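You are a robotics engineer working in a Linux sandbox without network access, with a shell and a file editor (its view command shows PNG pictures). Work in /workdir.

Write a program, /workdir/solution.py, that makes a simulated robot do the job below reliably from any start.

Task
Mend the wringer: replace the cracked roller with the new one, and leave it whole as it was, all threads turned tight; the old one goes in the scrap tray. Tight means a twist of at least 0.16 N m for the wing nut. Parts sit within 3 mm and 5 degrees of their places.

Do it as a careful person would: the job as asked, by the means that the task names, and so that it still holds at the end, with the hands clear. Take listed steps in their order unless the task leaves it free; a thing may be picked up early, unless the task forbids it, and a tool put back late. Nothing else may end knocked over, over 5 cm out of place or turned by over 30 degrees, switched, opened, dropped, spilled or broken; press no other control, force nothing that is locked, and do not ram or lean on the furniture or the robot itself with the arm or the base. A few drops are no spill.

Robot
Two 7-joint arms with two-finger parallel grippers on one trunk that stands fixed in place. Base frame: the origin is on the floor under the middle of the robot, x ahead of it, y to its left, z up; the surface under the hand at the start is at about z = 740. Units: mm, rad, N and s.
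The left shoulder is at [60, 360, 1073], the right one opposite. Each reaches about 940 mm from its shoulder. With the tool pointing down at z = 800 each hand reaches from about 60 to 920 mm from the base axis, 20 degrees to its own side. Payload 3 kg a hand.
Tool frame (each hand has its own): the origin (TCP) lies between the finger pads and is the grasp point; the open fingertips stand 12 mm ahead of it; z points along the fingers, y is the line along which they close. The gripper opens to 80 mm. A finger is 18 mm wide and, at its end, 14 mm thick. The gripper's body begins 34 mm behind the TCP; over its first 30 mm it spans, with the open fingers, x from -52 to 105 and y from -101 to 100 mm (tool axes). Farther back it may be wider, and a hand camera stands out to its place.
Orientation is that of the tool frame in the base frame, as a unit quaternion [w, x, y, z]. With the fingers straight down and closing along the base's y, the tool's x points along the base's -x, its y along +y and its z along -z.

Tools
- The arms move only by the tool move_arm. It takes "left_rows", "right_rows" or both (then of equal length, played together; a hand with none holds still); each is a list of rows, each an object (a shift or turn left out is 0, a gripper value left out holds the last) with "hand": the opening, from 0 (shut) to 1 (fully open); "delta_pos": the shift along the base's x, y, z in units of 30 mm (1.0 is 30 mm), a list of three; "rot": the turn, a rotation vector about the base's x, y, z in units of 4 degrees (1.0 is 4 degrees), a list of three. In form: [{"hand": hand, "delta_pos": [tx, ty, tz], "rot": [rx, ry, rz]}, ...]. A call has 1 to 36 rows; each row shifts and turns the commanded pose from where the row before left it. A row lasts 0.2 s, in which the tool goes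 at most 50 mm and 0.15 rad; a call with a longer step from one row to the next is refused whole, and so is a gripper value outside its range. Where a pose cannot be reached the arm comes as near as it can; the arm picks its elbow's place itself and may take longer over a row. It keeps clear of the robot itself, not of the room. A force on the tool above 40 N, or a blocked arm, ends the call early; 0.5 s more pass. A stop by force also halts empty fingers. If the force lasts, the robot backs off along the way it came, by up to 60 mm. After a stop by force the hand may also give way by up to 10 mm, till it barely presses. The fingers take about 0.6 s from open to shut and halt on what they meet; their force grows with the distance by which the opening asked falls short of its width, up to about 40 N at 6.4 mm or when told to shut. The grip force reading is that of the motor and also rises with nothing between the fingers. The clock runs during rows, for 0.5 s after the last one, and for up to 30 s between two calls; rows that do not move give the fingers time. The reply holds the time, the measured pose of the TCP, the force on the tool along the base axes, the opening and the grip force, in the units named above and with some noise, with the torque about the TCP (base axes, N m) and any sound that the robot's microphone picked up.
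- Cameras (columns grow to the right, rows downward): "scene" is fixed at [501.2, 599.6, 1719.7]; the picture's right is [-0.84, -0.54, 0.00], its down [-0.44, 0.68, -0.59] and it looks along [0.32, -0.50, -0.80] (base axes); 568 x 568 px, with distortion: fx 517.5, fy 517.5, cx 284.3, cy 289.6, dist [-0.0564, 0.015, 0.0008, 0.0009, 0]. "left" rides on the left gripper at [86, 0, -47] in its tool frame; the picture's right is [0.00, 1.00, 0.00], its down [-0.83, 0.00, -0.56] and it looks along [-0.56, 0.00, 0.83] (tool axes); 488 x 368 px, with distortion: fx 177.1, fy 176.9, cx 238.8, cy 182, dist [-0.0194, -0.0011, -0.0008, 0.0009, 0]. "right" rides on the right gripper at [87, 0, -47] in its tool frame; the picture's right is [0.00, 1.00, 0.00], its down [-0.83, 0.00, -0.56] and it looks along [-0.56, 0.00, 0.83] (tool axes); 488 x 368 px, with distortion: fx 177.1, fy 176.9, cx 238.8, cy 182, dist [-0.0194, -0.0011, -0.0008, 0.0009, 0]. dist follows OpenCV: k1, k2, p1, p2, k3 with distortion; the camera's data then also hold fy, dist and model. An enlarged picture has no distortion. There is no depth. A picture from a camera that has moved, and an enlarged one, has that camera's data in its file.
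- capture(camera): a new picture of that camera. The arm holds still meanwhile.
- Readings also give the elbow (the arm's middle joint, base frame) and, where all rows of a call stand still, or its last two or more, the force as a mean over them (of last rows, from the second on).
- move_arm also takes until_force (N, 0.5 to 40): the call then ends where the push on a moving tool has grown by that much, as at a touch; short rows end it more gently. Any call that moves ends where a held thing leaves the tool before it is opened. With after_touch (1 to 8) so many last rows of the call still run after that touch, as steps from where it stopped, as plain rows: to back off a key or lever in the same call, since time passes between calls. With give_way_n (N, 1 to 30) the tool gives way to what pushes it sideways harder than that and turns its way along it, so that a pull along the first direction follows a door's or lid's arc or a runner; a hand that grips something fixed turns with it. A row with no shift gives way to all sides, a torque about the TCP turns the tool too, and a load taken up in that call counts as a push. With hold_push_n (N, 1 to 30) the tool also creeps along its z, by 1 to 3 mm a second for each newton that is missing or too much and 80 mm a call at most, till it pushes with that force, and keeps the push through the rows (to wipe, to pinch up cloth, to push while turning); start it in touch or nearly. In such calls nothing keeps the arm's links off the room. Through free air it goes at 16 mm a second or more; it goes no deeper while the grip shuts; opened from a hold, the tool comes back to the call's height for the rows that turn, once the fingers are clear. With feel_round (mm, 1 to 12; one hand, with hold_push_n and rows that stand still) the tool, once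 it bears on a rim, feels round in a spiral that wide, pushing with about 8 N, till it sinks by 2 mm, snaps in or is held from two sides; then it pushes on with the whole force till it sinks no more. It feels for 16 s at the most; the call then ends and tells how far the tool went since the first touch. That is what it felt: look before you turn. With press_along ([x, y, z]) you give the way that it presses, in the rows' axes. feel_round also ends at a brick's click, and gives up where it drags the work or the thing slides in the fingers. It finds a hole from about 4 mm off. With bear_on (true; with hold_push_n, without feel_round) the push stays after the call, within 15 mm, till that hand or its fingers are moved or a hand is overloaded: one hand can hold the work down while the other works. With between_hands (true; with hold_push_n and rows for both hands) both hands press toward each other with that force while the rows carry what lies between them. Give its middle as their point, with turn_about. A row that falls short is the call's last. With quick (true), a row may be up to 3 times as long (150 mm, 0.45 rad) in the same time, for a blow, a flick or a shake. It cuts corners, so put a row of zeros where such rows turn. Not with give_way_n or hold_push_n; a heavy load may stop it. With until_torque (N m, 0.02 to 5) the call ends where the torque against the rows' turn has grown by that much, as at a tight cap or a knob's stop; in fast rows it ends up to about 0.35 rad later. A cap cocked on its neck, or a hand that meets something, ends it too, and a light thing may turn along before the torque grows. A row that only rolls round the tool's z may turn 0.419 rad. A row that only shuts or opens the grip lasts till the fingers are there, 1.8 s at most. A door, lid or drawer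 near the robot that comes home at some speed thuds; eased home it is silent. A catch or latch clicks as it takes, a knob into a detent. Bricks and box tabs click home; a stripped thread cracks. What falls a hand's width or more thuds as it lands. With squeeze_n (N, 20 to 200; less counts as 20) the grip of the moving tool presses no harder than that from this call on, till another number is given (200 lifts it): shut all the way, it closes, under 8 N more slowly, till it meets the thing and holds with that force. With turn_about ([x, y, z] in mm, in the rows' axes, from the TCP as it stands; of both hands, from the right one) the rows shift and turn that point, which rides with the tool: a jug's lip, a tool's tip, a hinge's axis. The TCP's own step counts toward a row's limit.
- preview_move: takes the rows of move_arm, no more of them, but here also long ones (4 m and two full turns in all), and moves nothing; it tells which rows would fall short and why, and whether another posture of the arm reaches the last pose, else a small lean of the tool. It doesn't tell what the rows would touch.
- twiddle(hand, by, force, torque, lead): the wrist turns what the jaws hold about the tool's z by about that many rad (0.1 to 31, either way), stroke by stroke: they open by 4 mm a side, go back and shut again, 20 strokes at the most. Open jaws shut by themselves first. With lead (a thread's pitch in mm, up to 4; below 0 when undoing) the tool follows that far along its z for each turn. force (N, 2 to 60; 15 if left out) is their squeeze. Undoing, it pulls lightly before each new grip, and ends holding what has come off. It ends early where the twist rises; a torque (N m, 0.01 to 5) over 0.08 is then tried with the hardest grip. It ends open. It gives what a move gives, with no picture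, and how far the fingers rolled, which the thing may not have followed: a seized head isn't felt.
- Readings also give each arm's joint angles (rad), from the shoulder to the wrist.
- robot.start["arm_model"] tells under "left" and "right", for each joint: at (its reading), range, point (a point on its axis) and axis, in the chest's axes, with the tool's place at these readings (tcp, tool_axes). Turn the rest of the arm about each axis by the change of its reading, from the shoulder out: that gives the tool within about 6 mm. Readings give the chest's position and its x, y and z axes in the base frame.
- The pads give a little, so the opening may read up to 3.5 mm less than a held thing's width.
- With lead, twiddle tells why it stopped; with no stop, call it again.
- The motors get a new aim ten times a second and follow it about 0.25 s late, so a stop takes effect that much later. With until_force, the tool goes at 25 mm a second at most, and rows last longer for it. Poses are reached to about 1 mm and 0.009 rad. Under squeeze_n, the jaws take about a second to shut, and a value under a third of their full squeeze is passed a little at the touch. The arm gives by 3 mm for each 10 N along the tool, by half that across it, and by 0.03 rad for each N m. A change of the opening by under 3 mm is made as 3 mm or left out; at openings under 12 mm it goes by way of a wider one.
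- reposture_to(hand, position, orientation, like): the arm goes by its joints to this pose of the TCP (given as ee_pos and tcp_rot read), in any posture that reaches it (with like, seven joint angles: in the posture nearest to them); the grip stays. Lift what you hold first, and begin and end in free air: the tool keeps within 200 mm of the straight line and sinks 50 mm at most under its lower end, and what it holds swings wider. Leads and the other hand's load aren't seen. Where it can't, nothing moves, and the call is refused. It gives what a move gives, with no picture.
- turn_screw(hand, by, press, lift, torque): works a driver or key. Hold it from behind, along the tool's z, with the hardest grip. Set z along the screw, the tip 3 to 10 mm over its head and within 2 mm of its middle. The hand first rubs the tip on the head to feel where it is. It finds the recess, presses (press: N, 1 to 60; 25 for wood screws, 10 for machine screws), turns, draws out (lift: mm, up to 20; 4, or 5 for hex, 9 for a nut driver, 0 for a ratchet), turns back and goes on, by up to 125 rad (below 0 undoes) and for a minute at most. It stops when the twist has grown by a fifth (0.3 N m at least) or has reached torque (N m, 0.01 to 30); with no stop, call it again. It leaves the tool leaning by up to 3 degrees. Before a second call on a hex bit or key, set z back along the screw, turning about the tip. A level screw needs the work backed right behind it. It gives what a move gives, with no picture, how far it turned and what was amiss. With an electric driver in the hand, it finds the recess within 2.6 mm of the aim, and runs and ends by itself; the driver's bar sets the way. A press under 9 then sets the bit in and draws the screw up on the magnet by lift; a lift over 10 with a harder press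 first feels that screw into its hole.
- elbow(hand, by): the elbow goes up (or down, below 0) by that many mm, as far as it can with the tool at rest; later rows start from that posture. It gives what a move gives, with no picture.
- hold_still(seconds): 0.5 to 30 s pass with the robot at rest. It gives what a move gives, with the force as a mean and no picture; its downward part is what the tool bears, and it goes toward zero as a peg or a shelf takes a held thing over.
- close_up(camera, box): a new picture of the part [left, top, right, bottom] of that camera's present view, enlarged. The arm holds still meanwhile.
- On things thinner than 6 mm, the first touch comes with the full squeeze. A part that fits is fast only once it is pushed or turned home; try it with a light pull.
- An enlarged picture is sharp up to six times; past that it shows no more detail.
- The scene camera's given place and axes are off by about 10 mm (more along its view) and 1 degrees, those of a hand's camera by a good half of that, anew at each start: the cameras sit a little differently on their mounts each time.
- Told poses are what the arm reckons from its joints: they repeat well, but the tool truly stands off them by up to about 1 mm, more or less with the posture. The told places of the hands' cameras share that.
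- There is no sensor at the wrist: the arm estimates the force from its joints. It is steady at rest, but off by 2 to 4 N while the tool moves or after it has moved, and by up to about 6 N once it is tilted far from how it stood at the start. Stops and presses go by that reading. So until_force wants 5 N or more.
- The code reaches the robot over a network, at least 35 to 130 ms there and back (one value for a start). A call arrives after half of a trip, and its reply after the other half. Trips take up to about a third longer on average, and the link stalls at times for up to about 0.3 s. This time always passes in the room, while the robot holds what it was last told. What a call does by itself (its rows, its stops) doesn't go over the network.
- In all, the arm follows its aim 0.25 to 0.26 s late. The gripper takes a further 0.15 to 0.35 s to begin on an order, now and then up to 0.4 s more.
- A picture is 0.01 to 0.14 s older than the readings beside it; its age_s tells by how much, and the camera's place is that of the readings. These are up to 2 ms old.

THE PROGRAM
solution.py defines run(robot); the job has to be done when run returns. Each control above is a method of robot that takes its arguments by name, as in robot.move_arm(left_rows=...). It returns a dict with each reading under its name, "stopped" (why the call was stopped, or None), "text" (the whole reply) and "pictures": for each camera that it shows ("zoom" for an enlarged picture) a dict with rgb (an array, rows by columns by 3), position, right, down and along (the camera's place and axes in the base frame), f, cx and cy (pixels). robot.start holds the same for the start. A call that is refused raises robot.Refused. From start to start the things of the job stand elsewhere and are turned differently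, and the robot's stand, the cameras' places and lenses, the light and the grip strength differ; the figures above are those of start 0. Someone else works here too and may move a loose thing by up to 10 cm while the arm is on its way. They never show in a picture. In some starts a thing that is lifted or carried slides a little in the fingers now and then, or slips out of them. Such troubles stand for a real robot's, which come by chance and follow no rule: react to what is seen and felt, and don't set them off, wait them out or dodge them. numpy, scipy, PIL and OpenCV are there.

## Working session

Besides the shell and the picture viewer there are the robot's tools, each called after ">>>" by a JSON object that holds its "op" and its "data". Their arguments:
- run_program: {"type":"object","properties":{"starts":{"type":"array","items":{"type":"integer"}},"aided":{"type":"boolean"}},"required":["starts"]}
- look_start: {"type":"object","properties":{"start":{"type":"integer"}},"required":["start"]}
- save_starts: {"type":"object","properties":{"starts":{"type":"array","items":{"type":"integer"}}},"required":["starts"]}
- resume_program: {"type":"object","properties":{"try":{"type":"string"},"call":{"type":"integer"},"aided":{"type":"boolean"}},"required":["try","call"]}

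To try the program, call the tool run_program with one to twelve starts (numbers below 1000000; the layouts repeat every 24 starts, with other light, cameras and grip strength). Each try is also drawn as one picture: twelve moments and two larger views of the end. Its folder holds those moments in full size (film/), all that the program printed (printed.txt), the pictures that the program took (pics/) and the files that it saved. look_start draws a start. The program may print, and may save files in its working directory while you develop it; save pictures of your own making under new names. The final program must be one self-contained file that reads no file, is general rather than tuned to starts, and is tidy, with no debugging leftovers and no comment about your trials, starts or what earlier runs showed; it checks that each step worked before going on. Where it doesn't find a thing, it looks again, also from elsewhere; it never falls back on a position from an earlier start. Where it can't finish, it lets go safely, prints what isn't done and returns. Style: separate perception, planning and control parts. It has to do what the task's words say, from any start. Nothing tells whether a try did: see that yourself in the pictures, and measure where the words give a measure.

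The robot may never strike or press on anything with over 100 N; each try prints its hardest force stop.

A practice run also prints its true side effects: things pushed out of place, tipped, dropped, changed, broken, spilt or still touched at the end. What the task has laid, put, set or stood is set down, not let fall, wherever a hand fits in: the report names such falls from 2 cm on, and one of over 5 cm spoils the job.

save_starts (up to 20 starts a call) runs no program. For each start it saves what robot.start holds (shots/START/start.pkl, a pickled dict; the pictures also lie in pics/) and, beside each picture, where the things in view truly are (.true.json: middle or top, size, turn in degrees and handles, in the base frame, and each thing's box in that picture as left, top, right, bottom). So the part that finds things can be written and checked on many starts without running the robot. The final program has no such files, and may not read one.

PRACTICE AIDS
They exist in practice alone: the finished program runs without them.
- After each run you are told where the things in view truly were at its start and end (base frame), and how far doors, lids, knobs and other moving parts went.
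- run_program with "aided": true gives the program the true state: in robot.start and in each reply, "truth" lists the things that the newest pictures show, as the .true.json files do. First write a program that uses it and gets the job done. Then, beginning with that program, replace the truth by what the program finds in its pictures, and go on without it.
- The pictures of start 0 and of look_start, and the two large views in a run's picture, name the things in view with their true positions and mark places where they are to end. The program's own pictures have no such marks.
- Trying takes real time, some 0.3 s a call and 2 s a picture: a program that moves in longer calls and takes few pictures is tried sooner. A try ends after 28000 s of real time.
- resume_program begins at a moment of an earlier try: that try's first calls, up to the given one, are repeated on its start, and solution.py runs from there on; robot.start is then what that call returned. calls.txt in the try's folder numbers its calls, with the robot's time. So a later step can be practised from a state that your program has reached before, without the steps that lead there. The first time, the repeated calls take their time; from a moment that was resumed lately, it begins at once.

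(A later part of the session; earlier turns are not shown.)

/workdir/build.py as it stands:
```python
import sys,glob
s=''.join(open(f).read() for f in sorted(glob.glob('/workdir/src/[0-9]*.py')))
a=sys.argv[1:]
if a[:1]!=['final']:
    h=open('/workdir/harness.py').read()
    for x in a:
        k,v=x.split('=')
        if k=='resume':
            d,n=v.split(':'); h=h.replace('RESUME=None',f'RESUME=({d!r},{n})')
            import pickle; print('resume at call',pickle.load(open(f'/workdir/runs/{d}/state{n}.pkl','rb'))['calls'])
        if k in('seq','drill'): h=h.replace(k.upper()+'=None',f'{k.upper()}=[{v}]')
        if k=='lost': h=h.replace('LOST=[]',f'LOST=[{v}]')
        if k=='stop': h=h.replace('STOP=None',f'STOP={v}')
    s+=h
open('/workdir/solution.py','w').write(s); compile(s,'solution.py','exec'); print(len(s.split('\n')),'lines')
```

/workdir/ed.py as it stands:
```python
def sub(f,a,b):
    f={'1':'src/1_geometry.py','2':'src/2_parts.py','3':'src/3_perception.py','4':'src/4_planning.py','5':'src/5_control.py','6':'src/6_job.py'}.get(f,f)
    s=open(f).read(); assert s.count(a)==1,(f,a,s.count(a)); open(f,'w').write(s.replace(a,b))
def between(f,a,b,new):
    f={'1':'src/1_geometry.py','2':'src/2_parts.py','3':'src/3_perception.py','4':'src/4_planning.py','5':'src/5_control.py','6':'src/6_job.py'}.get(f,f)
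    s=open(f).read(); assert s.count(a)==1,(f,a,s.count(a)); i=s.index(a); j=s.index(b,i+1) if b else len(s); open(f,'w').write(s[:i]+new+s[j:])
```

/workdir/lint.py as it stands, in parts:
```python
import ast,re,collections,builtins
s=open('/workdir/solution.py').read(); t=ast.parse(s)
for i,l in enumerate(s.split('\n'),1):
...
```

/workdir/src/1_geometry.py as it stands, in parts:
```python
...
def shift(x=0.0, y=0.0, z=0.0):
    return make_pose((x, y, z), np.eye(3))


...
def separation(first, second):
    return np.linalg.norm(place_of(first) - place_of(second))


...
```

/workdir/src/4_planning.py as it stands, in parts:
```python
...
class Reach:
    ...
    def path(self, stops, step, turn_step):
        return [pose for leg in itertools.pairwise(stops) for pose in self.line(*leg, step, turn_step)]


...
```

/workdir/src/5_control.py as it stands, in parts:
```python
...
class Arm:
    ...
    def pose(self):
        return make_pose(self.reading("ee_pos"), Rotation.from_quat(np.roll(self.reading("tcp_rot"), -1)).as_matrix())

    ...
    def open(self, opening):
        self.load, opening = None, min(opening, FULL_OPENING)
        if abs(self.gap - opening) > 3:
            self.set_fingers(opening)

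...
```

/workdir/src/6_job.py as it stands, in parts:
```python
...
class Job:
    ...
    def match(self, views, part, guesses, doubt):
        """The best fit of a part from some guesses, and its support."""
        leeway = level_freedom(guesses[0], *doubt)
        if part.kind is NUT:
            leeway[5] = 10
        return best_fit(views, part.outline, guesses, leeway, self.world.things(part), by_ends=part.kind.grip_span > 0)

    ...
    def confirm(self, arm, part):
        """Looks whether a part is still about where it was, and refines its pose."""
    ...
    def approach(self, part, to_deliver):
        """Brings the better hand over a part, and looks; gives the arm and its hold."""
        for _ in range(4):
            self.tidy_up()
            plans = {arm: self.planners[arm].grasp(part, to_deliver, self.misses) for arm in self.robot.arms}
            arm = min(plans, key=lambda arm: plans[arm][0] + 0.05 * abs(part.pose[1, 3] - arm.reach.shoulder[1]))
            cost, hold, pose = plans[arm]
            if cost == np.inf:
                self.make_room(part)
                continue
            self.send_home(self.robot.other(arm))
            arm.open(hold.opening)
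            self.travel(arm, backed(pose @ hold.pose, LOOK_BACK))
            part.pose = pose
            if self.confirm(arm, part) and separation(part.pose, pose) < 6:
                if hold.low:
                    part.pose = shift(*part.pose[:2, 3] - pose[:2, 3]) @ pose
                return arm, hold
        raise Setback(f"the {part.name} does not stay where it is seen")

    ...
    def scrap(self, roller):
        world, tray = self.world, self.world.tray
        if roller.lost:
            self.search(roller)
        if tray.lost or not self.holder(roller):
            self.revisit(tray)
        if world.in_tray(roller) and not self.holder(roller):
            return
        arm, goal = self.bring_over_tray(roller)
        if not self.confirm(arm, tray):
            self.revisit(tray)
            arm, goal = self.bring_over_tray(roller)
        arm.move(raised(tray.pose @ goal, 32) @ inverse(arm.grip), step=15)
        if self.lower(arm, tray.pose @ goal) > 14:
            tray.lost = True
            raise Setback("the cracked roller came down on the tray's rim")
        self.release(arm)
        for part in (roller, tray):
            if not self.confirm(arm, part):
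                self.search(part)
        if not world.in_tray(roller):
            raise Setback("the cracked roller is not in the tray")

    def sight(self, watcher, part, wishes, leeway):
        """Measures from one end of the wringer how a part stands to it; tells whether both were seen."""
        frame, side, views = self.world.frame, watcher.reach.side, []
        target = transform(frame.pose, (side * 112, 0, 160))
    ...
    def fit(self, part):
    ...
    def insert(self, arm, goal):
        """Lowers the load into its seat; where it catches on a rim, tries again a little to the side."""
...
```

View /tmp/m.png

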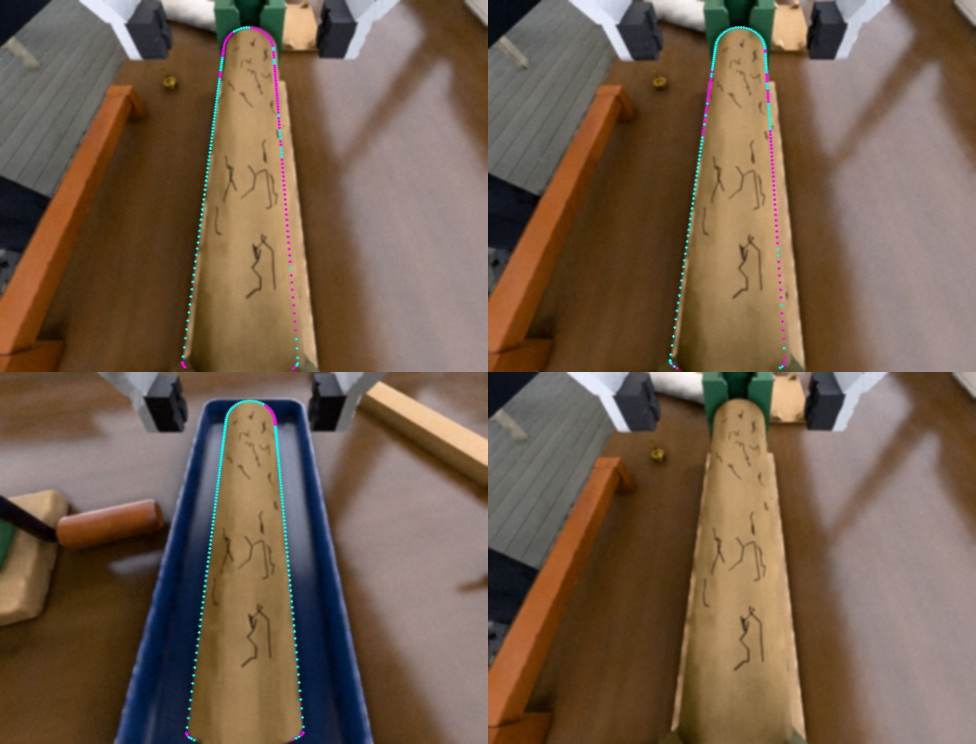

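```bash
cd /workdir; python3 - <<'E'
import sys; sys.path.insert(0,'/workdir')
from ed import *
sub('6','''        """Brings the better hand over a part, and looks; gives the arm and its hold."""
        for _ in range(4):
''','''        """Brings the better hand over a part, and looks; gives the arm and its hold.

        A part that does not show well from there is still taken if a search finds it in the same place again.
        """
        doubted = []
        for _ in range(4):
''')
sub('6','''            if self.confirm(arm, part) and separation(part.pose, pose) < 6:
                if hold.low:
                    part.pose = shift(*part.pose[:2, 3] - pose[:2, 3]) @ pose
                return arm, hold
''','''            if not self.confirm(arm, part):
                part.lost = all(separation(pose, other) > 3 for other in doubted)
                doubted.append(pose)
            if not part.lost and separation(part.pose, pose) < 6:
                if hold.low:
                    part.pose = shift(*part.pose[:2, 3] - pose[:2, 3]) @ pose
                return arm, hold
''')
E
cat > qs.py <<'E'
import glob,re,collections,numpy as np
D=collections.defaultdict(list)
for f in sorted(glob.glob('runs/0[4-9]*/log.txt')):
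    if int(f[5:8])<49: continue
    step=0; prev=None
    for l in open(f):
        if l.startswith('STEP'): step=int(l.split()[1])
        m=re.match(r'\s+fit(\d+) (\S+) (\S+) q=([\d.]+) \[\S+ \S+ ([\d.]+)',l)
        c=re.match(r'CAL q=([\d.]+)',l)
        if c: D['CAL','',0,''].append([float(c[1]),f[5:17],0])
        if m and m[2] in('sight','take_hold','inspect_grip','confirm','revisit','first_look'):
            z=float(m[5]); key=(m[2],m[3],step if m[3]!='nut' else step>2,'hi' if z>835 else 'lo')
            if m[2] in('sight','first_look') and prev==key: D[key][-1][0]=max(D[key][-1][0],float(m[4]))
            else: D[key].append([float(m[4]),f[5:17],int(m[1])])
            prev=key
        else: prev=None
for k,v in sorted(D.items(),key=str):
    if len(v)>30:
        v.sort(); print(k,len(v),np.percentile([x[0] for x in v],[3,10,50]).round(2),'<.62:',sum(x[0]<.62 for x in v),[f'{x[0]}@{x[1][1:3]}/{x[1][9:]}:{x[2]}' for x in v if .4<x[0]<.66][:4])
E
python3 qs.py
```

```text
('CAL', '', 0, '') 176 [0.79 0.82 0.87] <.62: 0 []
('confirm', 'bar', 3, 'hi') 85 [0.69 0.76 0.98] <.62: 0 []
('confirm', 'bar', 3, 'lo') 81 [0.98 0.98 0.99] <.62: 0 []
('confirm', 'bar', 8, 'lo') 132 [0.41 0.82 0.99] <.62: 8 ['0.41@58/171:1', '0.43@51/157:60', '0.48@60/180:93', '0.51@60/180:70']
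('confirm', 'nut', False, 'lo') 160 [0.87 0.91 0.95] <.62: 0 []
('confirm', 'nut', True, 'lo') 303 [0.86 0.91 0.94] <.62: 3 []
('confirm', 'roller', 5, 'hi') 90 [0.55 0.66 0.94] <.62: 7 ['0.52@71/236:44', '0.52@71/236:80', '0.53@71/236:68', '0.56@71/236:56']
('confirm', 'roller', 5, 'lo') 139 [0.92 0.96 0.98] <.62: 1 []
('confirm', 'roller', 6, 'lo') 132 [0.84 0.88 0.98] <.62: 2 ['0.56@49/152:50']
('confirm', 'tray', 5, 'lo') 167 [0.77 0.9  0.98] <.62: 2 []
('confirm', 'yoke', 4, 'hi') 84 [0.71 0.75 0.86] <.62: 0 ['0.63@59/183:39']
('confirm', 'yoke', 4, 'lo') 83 [0.92 0.95 0.98] <.62: 0 []
('confirm', 'yoke', 7, 'lo') 103 [0.71 0.9  0.97] <.62: 3 []
('first_look', 'wringer', 0, 'lo') 88 [0.79 0.8  0.84] <.62: 0 []
('inspect_grip', 'bar', 3, 'hi') 84 [0.97 0.97 0.99] <.62: 0 []
('inspect_grip', 'bar', 3, 'lo') 81 [0.97 0.98 1.  ] <.62: 0 []
('inspect_grip', 'bar', 8, 'hi') 241 [0.91 0.94 0.99] <.62: 1 ['0.6@55/165:59', '0.62@55/165:56', '0.64@55/165:61', '0.65@55/165:60']
('inspect_grip', 'bar', 8, 'lo') 112 [0.97 0.98 1.  ] <.62: 0 []
('inspect_grip', 'nut', False, 'hi') 169 [0.91 0.94 0.96] <.62: 0 []
('inspect_grip', 'nut', False, 'lo') 160 [0.89 0.92 0.95] <.62: 0 []
('inspect_grip', 'nut', True, 'hi') 166 [0.93 0.94 0.96] <.62: 0 []
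('inspect_grip', 'nut', True, 'lo') 214 [0.38 0.9  0.94] <.62: 9 ['0.51@64/190:70']
('inspect_grip', 'roller', 5, 'hi') 92 [0.55 0.79 0.99] <.62: 4 ['0.45@53/167:45', '0.49@59/186:45', '0.57@67/222:45', '0.62@51/161:45']
('inspect_grip', 'roller', 5, 'lo') 135 [0.6  0.85 0.93] <.62: 5 ['0.49@67/222:46', '0.52@59/186:46', '0.54@53/167:46', '0.6@51/160:46']
('inspect_grip', 'roller', 6, 'hi') 101 [0.21 0.81 0.96] <.62: 5 []
('inspect_grip', 'roller', 6, 'lo') 84 [0.13 0.75 0.96] <.62: 5 []
('inspect_grip', 'yoke', 4, 'hi') 84 [0.83 0.86 0.93] <.62: 0 []
('inspect_grip', 'yoke', 4, 'lo') 85 [0.83 0.86 0.95] <.62: 0 []
('inspect_grip', 'yoke', 7, 'hi') 99 [0.85 0.88 0.93] <.62: 0 []
('inspect_grip', 'yoke', 7, 'lo') 110 [0.83 0.87 0.94] <.62: 0 []
('revisit', 'roller', 14, 'lo') 90 [0.83 0.85 0.9 ] <.62: 0 []
('revisit', 'tray', 14, 'lo') 100 [0.85 0.87 0.94] <.62: 0 []
('revisit', 'tray', 5, 'lo') 99 [0.73 0.86 0.94] <.62: 3 []
('sight', 'bar', 8, 'hi') 193 [0.53 0.88 0.95] <.62: 10 ['0.49@53/171:127', '0.5@53/171:103', '0.52@53/171:115', '0.53@53/171:133']
('sight', 'roller', 6, 'hi') 166 [0.7  0.74 0.87] <.62: 0 ['0.65@69/232:54']
('sight', 'yoke', 7, 'hi') 167 [0.82 0.86 0.94] <.62: 0 []
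('take_hold', 'nut', False, 'hi') 170 [0.82 0.86 0.93] <.62: 0 []
('take_hold', 'nut', True, 'hi') 399 [0.73 0.84 0.96] <.62: 0 ['0.63@49/147:202', '0.63@49/151:88']
```

```bash
cd /workdir; grep -l "did not catch" runs/0[4-7]*/printed.txt | tr '\n' ' '; echo; grep -B12 -A14 "did not catch" runs/069_start227/log.txt | cut -c1-175
```

```text
runs/042_start123/printed.txt runs/044_start114/printed.txt runs/048_start133/printed.txt runs/049_start151/printed.txt runs/051_start158/printed.txt runs/059_start182/printed.txt runs/059_start186/printed.txt runs/067_start216/printed.txt runs/069_start227/printed.txt runs/070_start236/printed.txt runs/070_start243/printed.txt 
  .378 t661 l n14 [700.9 281.4 761.6] y-106.7 F[ 2.4 -0.1  1.6] Tz0.23 g39.6 j7=-1.63 
  .379 t662 l n1 [701.  281.6 761.6] y-106.7 F[2.2 0.  1.6] Tz0.23 g17.3 j7=-1.64 
  .380 t665 l n12 [701.3 282.  786.1] y-106.7 F[0.4 2.3 0.2] Tz0.03 g17.3 j7=-1.64 
  fit128 inspect_grip nut q=0.96 [700.8 281.4 782.8|-106.4 p-0.2 r0.3] from [700.8 281.4 783.1|-106.5 p-0.8 r0.0] n3 0.3s
  .382 t674 l n36 [651.5 134.9 949.8] y70.9 F[ 2.4 -1.  -0.1] Tz0.00 g17.3 j7=1.46 
  .383 t675 l n5 [718.6 134.  953.3] y70.9 F[-0.9  1.1 -1.3] Tz0.02 g17.3 j7=1.42 
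  fit129 inspect_grip nut q=0.97 [717.5 133.5 950.3|71.1 p0.3 r-0.4] from [717.6 133.9 950.0|71.1 p0.0 r-0.2] n3 0.4s
  .385 t677 l n2 [719.2 134.6 954.4] y70.9 F[-0.6  0.4 -0.2] Tz0.02 g17.3 j7=1.42 
  .386 t678 l n3 [719.  134.  941.2] y70.9 F[ 1.1 -0.8  0. ] Tz0.04 g17.0 j7=1.42 
  .387 t679 l n13 [719.8 134.  937.3] y70.9 F[ 1.4 -1.   0.1] Tz0.00 g16.8 j7=1.42 stopped in row 5 (left hand): the force on the tool changed by as much as was asked; the com
  .388 t687 l n35 [719.1 133.6 937.8] y161.4 F[7.2 3.1 1.4] Tz0.05 g16.8 j7=-2.95 
  .389 t688 l n2 [718.1 132.4 941. ] y161.4 F[ 1.1  1.2 -0.1] Tz-0.08 g16.8 j7=-2.95 
Setback (screw on the left wing nut): the thread of the left wing nut did not catch.
  .390 t689 l n4 [717.1 132.5 971. ] y161.4 F[ 0.   0.2 -0.1] Tz-0.04 g16.8 j7=-2.96 
  .391 t691 r n1 [ 560.1 -400.3 1089.8] y0.0 F[-1.   1.8 -0.5] Tz0.10 g54.0 j7=-0.07 
  .392 t700 l n36 [717.9 133.1 955.2] y71.0 F[ 1.3 -0.5  1.7] Tz0.09 g16.1 j7=1.44 
  .393 t700 l n1 [718. 133. 955.] y71.5 F[ 1.3 -0.6  1.3] Tz0.07 g16.1 j7=1.45 
  fit130 inspect_grip nut q=0.99 [717.6 135.0 950.4|93.1 p-3.6 r1.4] from [716.8 132.4 951.9|71.7 p-0.1 r0.2] n3 0.3s
  .395 t702 l n5 [716.9 130.3 956.3] y49.9 F[1.  0.5 0.2] Tz-0.04 g16.1 j7=1.15 
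  .396 t704 l n3 [716.7 130.1 943.4] y49.4 F[0.8 1.4 0.6] Tz0.02 g16.1 j7=1.14 
  .397 t706 l n13 [717.1 131.2 936.6] y50.1 F[1.5 1.2 2. ] Tz0.11 g16.1 j7=1.15 stopped in row 11 (left hand): the force on the tool changed by as much as was asked; the comma
  .398 t714 l n35 [721.5 132.8 936. ] y139.2 F[1.8 3.3 0.8] Tz0.06 g16.1 j7=-3.28 
  .399 t715 l n2 [721.5 132.8 936. ] y139.2 F[ 4.2  1.8 -6.2] Tz0.07 g16.1 j7=-3.28 
  .400 t715 l n1 [721.5 132.8 936. ] y139.2 F[1.7 3.1 1.2] Tz0.07 g16.1 j7=-3.28 
  .401 t717 l n1 [720.9 131.2 936.1] y139.2 F[0.5 1.5 0.3] Tz0.05 g54.0 j7=-3.28 
  .402 t718 l n4 [720.8 131.1 975.6] y139.2 F[-1.2  1.4  2. ] Tz-0.08 g54.0 j7=-3.30 
  .403 t721 l n12 [719.1 132.8 984.9] y-153.8 F[0.4 0.9 0.3] Tz0.03 g54.0 j7=-2.21 
```

```bash
cd /workdir; rm -rf old/src_v17; cp -r src old/src_v17; python3 build.py
```

```text
2374 lines
```

>>> {"op": "run_program", "data": {"starts": [236,246,247,248,249,250,251,252,253,254,255,256]}}

```text
start 236: the program ran to its end; ended at 1057 s after 608 calls; force stops 0; side effects: none; picture: runs/072_start236/film.png
truly, at the start (base frame, mm): new roller middle [636.0, 220.0, 767.0], turned -30.0 degrees; bearing yoke middle [720.0, -100.0, 875.0], turned -90.0 degrees; pressure bar middle [720.0, -100.0, 906.0], turned -90.0 degrees; wing nut middle [720.0, 34.0, 926.0], turned -90.0 degrees; wing nut middle [720.0, -234.0, 926.0], turned -90.0 degrees; cracked roller middle [720.0, -100.0, 844.0], turned -90.0 degrees; scrap top [694.0, -395.0, 744.0], turned -16.0 degrees; scrap tray middle [694.0, -395.0, 752.0], turned -16.0 degrees; wringer crank middle [720.0, -118.0, 797.0], turned to 0.0 degrees (shut 0.0, open 360.0)
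truly, at the end (base frame, mm): new roller middle [720.0, -100.0, 844.0], turned -90.0 degrees; bearing yoke middle [720.0, -99.0, 874.0], turned -90.0 degrees; pressure bar middle [721.0, -99.0, 905.0], turned -90.0 degrees; wing nut middle [720.0, 34.0, 926.0], turned 26.0 degrees; wing nut middle [720.0, -234.0, 926.0], turned -84.0 degrees; cracked roller middle [696.0, -395.0, 766.0], turned 164.0 degrees; scrap top [694.0, -395.0, 744.0], turned -16.0 degrees; scrap tray middle [694.0, -395.0, 752.0], turned -16.0 degrees; wringer crank middle [720.0, -118.0, 797.0], turned to -0.2 degrees (shut 0.0, open 360.0)
truly, parts that move: wringer crank turns from 0 (shut) to 360 (open) degrees: 0 at the start, -0.2 to 0 on the way, -0.2 at the end
Setback (tighten the left wing nut): the left wing nut is not tight yet.
The wringer is mended.

start 246: the program ran to its end; ended at 1093 s after 554 calls; force stops 0; side effects: none; picture: runs/072_start246/film.png
truly, at the start (base frame, mm): new roller middle [737.0, 338.0, 770.0], turned 8.0 degrees; bearing yoke middle [770.0, 50.0, 875.0], turned -90.0 degrees; pressure bar middle [770.0, 50.0, 906.0], turned -90.0 degrees; wing nut middle [770.0, 184.0, 926.0], turned -90.0 degrees; wing nut middle [770.0, -84.0, 926.0], turned -90.0 degrees; cracked roller middle [770.0, 50.0, 844.0], turned -90.0 degrees; scrap top [815.0, -291.0, 744.0], turned -5.0 degrees
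truly, at the end (base frame, mm): new roller middle [771.0, 51.0, 844.0], turned -90.0 degrees; bearing yoke middle [770.0, 50.0, 875.0], turned -90.0 degrees; pressure bar middle [770.0, 50.0, 906.0], turned -90.0 degrees; wing nut middle [770.0, 184.0, 926.0], turned 39.0 degrees; wing nut middle [770.0, -84.0, 926.0], turned -15.0 degrees; cracked roller middle [816.0, -290.0, 766.0], turned -5.0 degrees; scrap top [815.0, -291.0, 744.0], turned -5.0 degrees; scrap tray middle [815.0, -291.0, 752.0], turned -5.0 degrees
truly, parts that move: wringer crank turns from 0 (shut) to 360 (open) degrees: 0 at the start, -0.2 to 0 on the way, -0.2 at the end
The wringer is mended.

start 247: the program ran to its end; ended at 992 s after 546 calls; force stops 0; side effects: none; picture: runs/072_start247/film.png
truly, at the start (base frame, mm): new roller middle [635.0, 178.0, 762.0], turned 161.0 degrees; bearing yoke middle [720.0, -50.0, 875.0], turned -90.0 degrees; pressure bar middle [720.0, -50.0, 906.0], turned -90.0 degrees; wing nut middle [720.0, 84.0, 926.0], turned -90.0 degrees; wing nut middle [720.0, -184.0, 926.0], turned -90.0 degrees; cracked roller middle [720.0, -50.0, 844.0], turned -90.0 degrees; scrap top [833.0, -382.0, 744.0], turned 14.0 degrees
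truly, at the end (base frame, mm): new roller middle [721.0, -50.0, 844.0], turned 90.0 degrees; bearing yoke middle [720.0, -49.0, 875.0], turned -90.0 degrees; pressure bar middle [721.0, -49.0, 906.0], turned -90.0 degrees; wing nut middle [720.0, 84.0, 926.0], turned 44.0 degrees; wing nut middle [720.0, -184.0, 926.0], turned -21.0 degrees; cracked roller middle [833.0, -381.0, 766.0], turned -166.0 degrees; scrap top [833.0, -382.0, 744.0], turned 14.0 degrees; scrap tray middle [833.0, -382.0, 752.0], turned 14.0 degrees
truly, parts that move: wringer crank turns from 0 (shut) to 360 (open) degrees: 0 at the start, 0 to 0.3 on the way, 0.3 at the end
The wringer is mended.

start 248: the program ran to its end; ended at 1043 s after 551 calls; force stops 0; side effects: none; picture: runs/072_start248/film.png
truly, at the start (base frame, mm): new roller middle [838.0, 200.0, 762.0], turned 1.0 degrees; bearing yoke middle [720.0, 0.0, 875.0], turned -90.0 degrees; pressure bar middle [720.0, 0.0, 906.0], turned -90.0 degrees; wing nut middle [720.0, 134.0, 926.0], turned -90.0 degrees; wing nut middle [720.0, -134.0, 926.0], turned -90.0 degrees; cracked roller middle [720.0, 0.0, 844.0], turned -90.0 degrees; scrap top [689.0, -325.0, 744.0], turned 11.0 degrees; wringer crank middle [720.0, -18.0, 797.0], turned to 0.0 degrees (shut 0.0, open 360.0); scrap tray middle [689.0, -325.0, 752.0], turned 11.0 degrees
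truly, at the end (base frame, mm): new roller middle [721.0, -1.0, 844.0], turned 90.0 degrees; bearing yoke middle [720.0, -1.0, 875.0], turned -90.0 degrees; pressure bar middle [719.0, 0.0, 906.0], turned -90.0 degrees; wing nut middle [720.0, 134.0, 926.0], turned 29.0 degrees; wing nut middle [720.0, -134.0, 926.0], turned -43.0 degrees; cracked roller middle [687.0, -324.0, 766.0], turned -170.0 degrees; scrap top [689.0, -325.0, 744.0], turned 11.0 degrees; scrap tray middle [689.0, -325.0, 752.0], turned 11.0 degrees
truly, parts that move: wringer crank turns from 0 (shut) to 360 (open) degrees: 0 at the start, 0 to 0 on the way, 0 at the end
The wringer is mended.

start 249: the program ran to its end; ended at 1192 s after 678 calls; force stops 0; side effects: none; picture: runs/072_start249/film.png
truly, at the start (base frame, mm): new roller middle [711.0, 282.0, 770.0], turned 21.0 degrees; bearing yoke middle [720.0, -50.0, 875.0], turned -90.0 degrees; pressure bar middle [720.0, -50.0, 906.0], turned -90.0 degrees; wing nut middle [720.0, 84.0, 926.0], turned -90.0 degrees; wing nut middle [720.0, -184.0, 926.0], turned -90.0 degrees; cracked roller middle [720.0, -50.0, 844.0], turned -90.0 degrees; scrap top [837.0, -385.0, 744.0], turned -1.0 degrees
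truly, at the end (base frame, mm): new roller middle [721.0, -50.0, 844.0], turned 90.0 degrees; bearing yoke middle [719.0, -49.0, 875.0], turned -90.0 degrees; pressure bar middle [720.0, -50.0, 906.0], turned -90.0 degrees; wing nut middle [720.0, 84.0, 926.0], turned 61.0 degrees; wing nut middle [720.0, -184.0, 926.0], turned -175.0 degrees; cracked roller middle [837.0, -383.0, 766.0], turned -1.0 degrees; scrap top [838.0, -385.0, 744.0], turned -1.0 degrees; scrap tray middle [838.0, -385.0, 752.0], turned -1.0 degrees
truly, parts that move: wringer crank turns from 0 (shut) to 360 (open) degrees: 0 at the start, -0.1 to 1.6 on the way, 1.6 at the end
Setback (take off the pressure bar): the pressure bar slipped out of the fingers.
Setback (fit the new roller): the new roller caught by one end and turned in the fingers.
Setback (screw on the right wing nut): the right wing nut slipped out of the fingers.
The wringer is mended.

start 250: the program ran to its end; ended at 1010 s after 553 calls; force stops 0; side effects: none; picture: runs/072_start250/film.png
truly, at the start (base frame, mm): new roller middle [696.0, 404.0, 762.0], turned 78.0 degrees; bearing yoke middle [770.0, 50.0, 875.0], turned -90.0 degrees; pressure bar middle [770.0, 50.0, 906.0], turned -90.0 degrees; wing nut middle [770.0, 184.0, 926.0], turned -90.0 degrees; wing nut middle [770.0, -84.0, 926.0], turned -90.0 degrees; cracked roller middle [770.0, 50.0, 844.0], turned -90.0 degrees; scrap top [820.0, -282.0, 744.0], turned -25.0 degrees; scrap tray middle [820.0, -282.0, 752.0], turned -25.0 degrees
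truly, at the end (base frame, mm): new roller middle [771.0, 49.0, 844.0], turned 90.0 degrees; bearing yoke middle [770.0, 49.0, 875.0], turned -90.0 degrees; pressure bar middle [771.0, 50.0, 906.0], turned -90.0 degrees; wing nut middle [770.0, 184.0, 926.0], turned 36.0 degrees; wing nut middle [770.0, -84.0, 926.0], turned -129.0 degrees; cracked roller middle [821.0, -277.0, 766.0], turned -25.0 degrees; scrap top [820.0, -282.0, 744.0], turned -25.0 degrees; scrap tray middle [820.0, -282.0, 752.0], turned -25.0 degrees
truly, parts that move: wringer crank turns from 0 (shut) to 360 (open) degrees: 0 at the start, 0 to 0.4 on the way, 0.4 at the end
The wringer is mended.

start 251: the program ran to its end; ended at 1048 s after 559 calls; force stops 0; side effects: none; picture: runs/072_start251/film.png
truly, at the start (base frame, mm): new roller middle [627.0, 331.0, 762.0], turned 107.0 degrees; bearing yoke middle [720.0, 0.0, 875.0], turned -90.0 degrees; pressure bar middle [720.0, 0.0, 906.0], turned -90.0 degrees; wing nut middle [720.0, 134.0, 926.0], turned -90.0 degrees; wing nut middle [720.0, -134.0, 926.0], turned -90.0 degrees; cracked roller middle [720.0, 0.0, 844.0], turned -90.0 degrees; scrap top [706.0, -369.0, 744.0], turned -2.0 degrees; scrap tray middle [706.0, -369.0, 752.0], turned -2.0 degrees; wringer crank middle [720.0, -18.0, 797.0], turned to 0.0 degrees (shut 0.0, open 360.0)
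truly, at the end (base frame, mm): new roller middle [721.0, 0.0, 844.0], turned 90.0 degrees; bearing yoke middle [720.0, -1.0, 875.0], turned -90.0 degrees; pressure bar middle [720.0, 1.0, 906.0], turned -90.0 degrees; wing nut middle [720.0, 134.0, 926.0], turned 13.0 degrees; wing nut middle [720.0, -134.0, 926.0], turned 138.0 degrees; cracked roller middle [706.0, -371.0, 766.0], turned 178.0 degrees; scrap top [706.0, -369.0, 744.0], turned -2.0 degrees; scrap tray middle [706.0, -369.0, 752.0], turned -2.0 degrees
truly, parts that move: wringer crank turns from 0 (shut) to 360 (open) degrees: 0 at the start, 0 to 0.2 on the way, 0.2 at the end
The wringer is mended.

start 252: the program ran to its end; ended at 1031 s after 562 calls; force stops 0; side effects: none; picture: runs/072_start252/film.png
truly, at the start (base frame, mm): new roller middle [850.0, 290.0, 770.0], turned -81.0 degrees; bearing yoke middle [770.0, 50.0, 875.0], turned -90.0 degrees; pressure bar middle [770.0, 50.0, 906.0], turned -90.0 degrees; wing nut middle [770.0, 184.0, 926.0], turned -90.0 degrees; wing nut middle [770.0, -84.0, 926.0], turned -90.0 degrees; cracked roller middle [770.0, 50.0, 844.0], turned -90.0 degrees; scrap top [853.0, -316.0, 744.0], turned -5.0 degrees
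truly, at the end (base frame, mm): new roller middle [770.0, 51.0, 844.0], turned -90.0 degrees; bearing yoke middle [770.0, 50.0, 875.0], turned -90.0 degrees; pressure bar middle [770.0, 50.0, 906.0], turned -90.0 degrees; wing nut middle [770.0, 184.0, 926.0], turned 39.0 degrees; wing nut middle [770.0, -84.0, 926.0], turned -15.0 degrees; cracked roller middle [854.0, -316.0, 766.0], turned -5.0 degrees; scrap top [853.0, -316.0, 744.0], turned -5.0 degrees
truly, parts that move: wringer crank turns from 0 (shut) to 360 (open) degrees: 0 at the start, -0.5 to 0 on the way, -0.2 at the end
The wringer is mended.

start 253: the program ran to its end; ended at 1014 s after 554 calls; force stops 0; side effects: none; picture: runs/072_start253/film.png
truly, at the start (base frame, mm): new roller middle [639.0, 444.0, 767.0], turned 134.0 degrees; bearing yoke middle [720.0, 100.0, 875.0], turned -90.0 degrees; pressure bar middle [720.0, 100.0, 906.0], turned -90.0 degrees; wing nut middle [720.0, 234.0, 926.0], turned -90.0 degrees; wing nut middle [720.0, -34.0, 926.0], turned -90.0 degrees; cracked roller middle [720.0, 100.0, 844.0], turned -90.0 degrees; scrap top [736.0, -223.0, 744.0], turned -14.0 degrees
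truly, at the end (base frame, mm): new roller middle [721.0, 99.0, 844.0], turned 90.0 degrees; bearing yoke middle [719.0, 99.0, 875.0], turned -90.0 degrees; pressure bar middle [719.0, 100.0, 906.0], turned -90.0 degrees; wing nut middle [720.0, 234.0, 926.0], turned 42.0 degrees; wing nut middle [720.0, -34.0, 926.0], turned -37.0 degrees; cracked roller middle [738.0, -223.0, 766.0], turned 166.0 degrees; scrap top [736.0, -223.0, 744.0], turned -14.0 degrees; scrap tray middle [736.0, -223.0, 752.0], turned -14.0 degrees
truly, parts that move: wringer crank turns from 0 (shut) to 360 (open) degrees: 0 at the start, 0 to 0.2 on the way, 0.2 at the end
The wringer is mended.

start 254: the program ran to its end; ended at 1276 s after 674 calls; force stops 0; side effects: none; picture: runs/072_start254/film.png
truly, at the start (base frame, mm): new roller middle [638.0, 41.0, 762.0], turned 97.0 degrees; bearing yoke middle [720.0, -100.0, 875.0], turned -90.0 degrees; pressure bar middle [720.0, -100.0, 906.0], turned -90.0 degrees; wing nut middle [720.0, 34.0, 926.0], turned -90.0 degrees; wing nut middle [720.0, -234.0, 926.0], turned -90.0 degrees; cracked roller middle [720.0, -100.0, 844.0], turned -90.0 degrees; scrap top [688.0, -405.0, 744.0], turned -16.0 degrees
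truly, at the end (base frame, mm): new roller middle [721.0, -101.0, 844.0], turned 90.0 degrees; bearing yoke middle [720.0, -99.0, 875.0], turned -90.0 degrees; pressure bar middle [719.0, -100.0, 906.0], turned -90.0 degrees; wing nut middle [720.0, 34.0, 926.0], turned 25.0 degrees; wing nut middle [720.0, -234.0, 926.0], turned 154.0 degrees; cracked roller middle [689.0, -407.0, 766.0], turned 163.0 degrees; scrap top [688.0, -405.0, 744.0], turned -16.0 degrees; scrap tray middle [688.0, -405.0, 752.0], turned -16.0 degrees; wringer crank middle [720.0, -118.0, 797.0], turned to 0.0 degrees (shut 0.0, open 360.0)
truly, parts that move: wringer crank turns from 0 (shut) to 360 (open) degrees: 0 at the start, 0 to 0 on the way, 0 at the end
Setback (take off the left wing nut): the left wing nut slipped out of the fingers.
Setback (take off the right wing nut): the right wing nut slipped out of the fingers.
Setback (fit the pressure bar): the pressure bar slipped out of the fingers.
TRACE slide_clear ['left', 'left wing nut', 0]
Setback (screw on the left wing nut): stopped in row 14 (left hand): the held thing left the tool; the commanded pose is now the measured one.
The wringer is mended.

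start 255: the program ran to its end; ended at 1011 s after 551 calls; force stops 0; side effects: none; picture: runs/072_start255/film.png
truly, at the start (base frame, mm): new roller middle [629.0, 483.0, 762.0], turned 73.0 degrees; bearing yoke middle [720.0, 50.0, 875.0], turned -90.0 degrees; pressure bar middle [720.0, 50.0, 906.0], turned -90.0 degrees; wing nut middle [720.0, 184.0, 926.0], turned -90.0 degrees; wing nut middle [720.0, -84.0, 926.0], turned -90.0 degrees; cracked roller middle [720.0, 50.0, 844.0], turned -90.0 degrees; scrap top [841.0, -309.0, 744.0], turned -17.0 degrees
truly, at the end (base frame, mm): new roller middle [721.0, 50.0, 844.0], turned -90.0 degrees; bearing yoke middle [720.0, 49.0, 875.0], turned -90.0 degrees; pressure bar middle [721.0, 50.0, 906.0], turned -90.0 degrees; wing nut middle [720.0, 184.0, 926.0], turned 38.0 degrees; wing nut middle [720.0, -84.0, 926.0], turned -69.0 degrees; cracked roller middle [841.0, -314.0, 766.0], turned -17.0 degrees; scrap top [841.0, -309.0, 744.0], turned -17.0 degrees
truly, parts that move: wringer crank turns from 0 (shut) to 360 (open) degrees: 0 at the start, 0 to 0 on the way, 0 at the end
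The wringer is mended.

start 256: the program ran to its end; ended at 1190 s after 656 calls; force stops 0; side effects: none; picture: runs/072_start256/film.png
truly, at the start (base frame, mm): new roller middle [725.0, 363.0, 769.0], turned 81.0 degrees; bearing yoke middle [720.0, -50.0, 875.0], turned -90.0 degrees; pressure bar middle [720.0, -50.0, 906.0], turned -90.0 degrees; wing nut middle [720.0, 84.0, 926.0], turned -90.0 degrees; wing nut middle [720.0, -184.0, 926.0], turned -90.0 degrees; cracked roller middle [720.0, -50.0, 844.0], turned -90.0 degrees; scrap top [771.0, -373.0, 744.0], turned 24.0 degrees; wringer crank middle [720.0, -68.0, 797.0], turned to 0.0 degrees (shut 0.0, open 360.0)
truly, at the end (base frame, mm): new roller middle [720.0, -50.0, 844.0], turned -90.0 degrees; bearing yoke middle [720.0, -49.0, 874.0], turned -90.0 degrees; pressure bar middle [721.0, -49.0, 905.0], turned -90.0 degrees; wing nut middle [720.0, 84.0, 926.0], turned -147.0 degrees; wing nut middle [720.0, -184.0, 926.0], turned -39.0 degrees; cracked roller middle [771.0, -374.0, 766.0], turned -156.0 degrees; scrap top [771.0, -373.0, 744.0], turned 24.0 degrees; scrap tray middle [771.0, -373.0, 752.0], turned 24.0 degrees
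truly, parts that move: wringer crank turns from 0 (shut) to 360 (open) degrees: 0 at the start, -0.3 to 0 on the way, -0.3 at the end
Setback (fit the new roller): the new roller slipped out of the fingers.
Setback (screw on the left wing nut): the left wing nut slipped out of the fingers.
Setback (screw on the left wing nut): the left wing nut slipped out of the fingers.
Setback (screw on the left wing nut): the left wing nut slipped out of the fingers.
The wringer is mended.
```

```bash
cd /workdir; grep -B32 -A22 "not tight yet" runs/072_start236/log.txt | cut -c1-125 | grep -v "still" | tail -42; python3 - <<'E'
import glob,re
for f in sorted(glob.glob('/workdir/runs/0[67][92]_*/log.txt')):
    if not f.split('/')[3].startswith(('069','072')): continue
    step=0; R={}
    for l in open(f):
        if l.startswith('STEP'): step=int(l.split()[1])
        if l.startswith('  . still') and step>=11: R.setdefault(step,[]).append(float(l.split()[3 if step==12 else 2]))
    print(f.split('/')[3][4:],[round(v[-1]-v[0],2) for v in R.values()],end='; ')
E
```

```text
  .508 t889 l n1 [720.1  33.8 929.8] y-110.8 F[ 0.9 -0.2  0.8] Tz-0.03 g17.0 j7=-1.33 
  .510 t890 l n1 [720.1  33.8 929.8] y-112.6 F[0.8 0.6 0.4] Tz-0.15 g17.0 j7=-1.36 
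  .512 t892 l n1 [720.1  33.8 929.8] y-114.7 F[-1.5  0.6 -0.2] Tz-0.15 g17.0 j7=-1.40 
  .514 t894 l n1 [720.1  33.8 929.8] y-116.7 F[-0.6 -1.1  0.3] Tz-0.01 g17.0 j7=-1.43 
  .516 t896 l n1 [720.1  33.8 929.8] y-118.6 F[-0.1 -0.5  0.6] Tz-0.04 g17.0 j7=-1.46 
  .518 t898 l n1 [720.1  33.8 929.7] y-120.9 F[-0.4  0.6 -0.2] Tz-0.12 g17.0 j7=-1.50 
  .520 t900 l n1 [720.1  33.8 929.7] y-122.8 F[-1.1  2.   0.1] Tz0.01 g17.0 j7=-1.53 
  .522 t901 l n1 [720.   33.8 929.7] y-124.8 F[-0.5  1.7  0.2] Tz-0.02 g17.0 j7=-1.56 
  .524 t903 l n1 [720.   33.8 929.7] y-126.6 F[-1.2 -0.1  0.1] Tz-0.04 g17.0 j7=-1.59 
  .526 t905 l n1 [720.   33.8 929.7] y-128.7 F[-0.2 -0.4  0.6] Tz0.08 g17.0 j7=-1.62 
  .528 t907 l n1 [720.   33.9 929.7] y-131.0 F[ 0.  -0.7  0.7] Tz0.00 g17.0 j7=-1.66 
  .530 t908 l n1 [720.   33.9 929.7] y-132.7 F[ 0.6 -0.7 -0.2] Tz0.01 g17.0 j7=-1.69 
  .532 t910 l n1 [720.   33.9 929.7] y-134.7 F[0.4 0.6 1. ] Tz-0.05 g17.0 j7=-1.72 
  .534 t912 l n1 [720.   33.9 929.7] y-136.7 F[0.5 0.3 0.5] Tz-0.14 g17.0 j7=-1.75 
  .536 t914 l n1 [720.   33.9 929.7] y-138.8 F[-0.8  1.8  0.5] Tz-0.02 g17.0 j7=-1.79 
  .537 t915 l n1 [719.9  33.9 929.7] y-138.8 F[-1.   1.9  0.3] Tz-0.05 g54.1 j7=-1.79 
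  .538 t916 l n4 [719.6  33.8 984.6] y-138.8 F[0.4 1.7 1.6] Tz-0.11 g54.1 j7=-1.80 
Setback (tighten the left wing nut): the left wing nut is not tight yet.
  .539 t918 l n6 [720.7  33.6 984.1] y-161.2 F[-1.7  1.6  1.5] Tz0.01 g54.1 j7=-2.17 
  .541 t920 l n8 [720.6  34.1 983.7] y19.5 F[0.8 0.2 1.5] Tz-0.08 g54.1 j7=0.80 
  fit87 take_hold nut q=0.97 [720.1 33.7 926.5|41.2 p0.1 r-0.3] from [720.2 33.7 926.1|41.3 p-0.3 r-0.0] n6 1.1s
  .543 t923 l n4 [720.6  33.4 961.9] y41.3 F[1.5 0.7 0.2] Tz0.07 g54.1 j7=1.16 
  .544 t926 l n14 [719.9  34.3 930. ] y41.2 F[-1.4 -0.3 -0.5] Tz0.00 g54.1 j7=1.16 
  .545 t928 l n1 [719.9  34.2 929.9] y41.2 F[-1.4 -0.6 -0.4] Tz0.01 g17.0 j7=1.16 
  .547 t938 l n36 [720.1  34.3 929.5] y-136.4 F[-0.1  0.5 -0.6] Tz0.10 g17.0 j7=-1.74 
  .548 t940 l n5 [720.1  34.2 929.5] y-161.5 F[-1.2 -0.2  1.8] Tz0.02 g16.0 j7=-2.15 
  .549 t941 l n1 [720.1  34.2 929.5] y-161.5 F[-0.8 -0.2  1.5] Tz0.08 g54.1 j7=-2.15 
  .550 t943 l n8 [720.   33.7 929.9] y19.0 F[ 1.6 -0.5  0.4] Tz0.11 g54.1 j7=0.79 
  .551 t944 l n1 [720.4  34.  929.9] y18.6 F[ 0.8 -0.1 -0.1] Tz0.12 g54.1 j7=0.79 
  .552 t945 l n1 [720.3  34.2 929.9] y18.5 F[ 0.6  0.5 -0.1] Tz0.03 g16.0 j7=0.79 
  .553 t948 l n36 [720.1  34.1 929.9] y-8.1 F[0.4 0.4 0.6] Tz0.11 g16.6 j7=0.35 stopped in row 6 (left hand): the torque grew
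  .555 t950 l n1 [720.1  34.1 929.9] y-9.1 F[0.5 0.9 0.3] Tz0.77 g16.8 j7=0.34 
  .557 t952 l n1 [720.1  34.1 929.8] y-10.2 F[-0.3 -0.3 -1.2] Tz0.06 g53.8 j7=0.32 
  .558 t954 l n4 [720.   34.2 985.3] y-10.2 F[0.8 1.1 0.2] Tz-0.05 g53.8 j7=0.31 
   done [720.2 33.7 925.7|170.9 p-0.3 r0.1] truth []
STEP 12 tighten the right wing nut call 558 t=953.6
  .559 t957 l n13 [ 559.9  400.4 1089.9] y0.4 F[-0.5  0.4  0.1] Tz-0.09 g53.8 j7=-0.06 
start222 [0.78, 0.65, 0.67]; start223 [0.94, 0.63, 0.51]; start224 [0.57, 0.7, 0.75]; start225 [0.56, 0.61, 1.0]; start226 [0.65, 0.57, 0.62]; start227 [0.74, 0.71, 0.67]; start228 [0.63, 0.61, 1.29]; start229 [0.64, 0.54, 0.68]; start230 [0.76, 0.8, 0.75]; start231 [0.76, 0.61, 0.97]; start232 [0.6, 0.68, 0.79]; start233 [0.84, 0.84, 0.64]; start236 [0.63, 0.52, 0.78]; start246 [0.75, 0.95, 0.72]; start247 [0.63, 0.64, 0.57]; start248 [0.67, 0.52, 0.64]; start249 [0.59, 0.93, 0.54]; start250 [0.57, 0.67, 0.57]; start251 [0.65, 0.8, 0.81]; start252 [0.78, 0.55, 0.64]; start253 [0.67, 0.6, 0.58]; start254 [0.73, 0.67, 0.59]; start255 [0.68, 0.74, 0.57]; start256 [0.88, 0.8, 0.71]; 
```

```bash
cd /workdir; python3 build.py final; python3 lint.py; cp solution.py old/final_v17.py
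```

```text
2256 lines
[]
```

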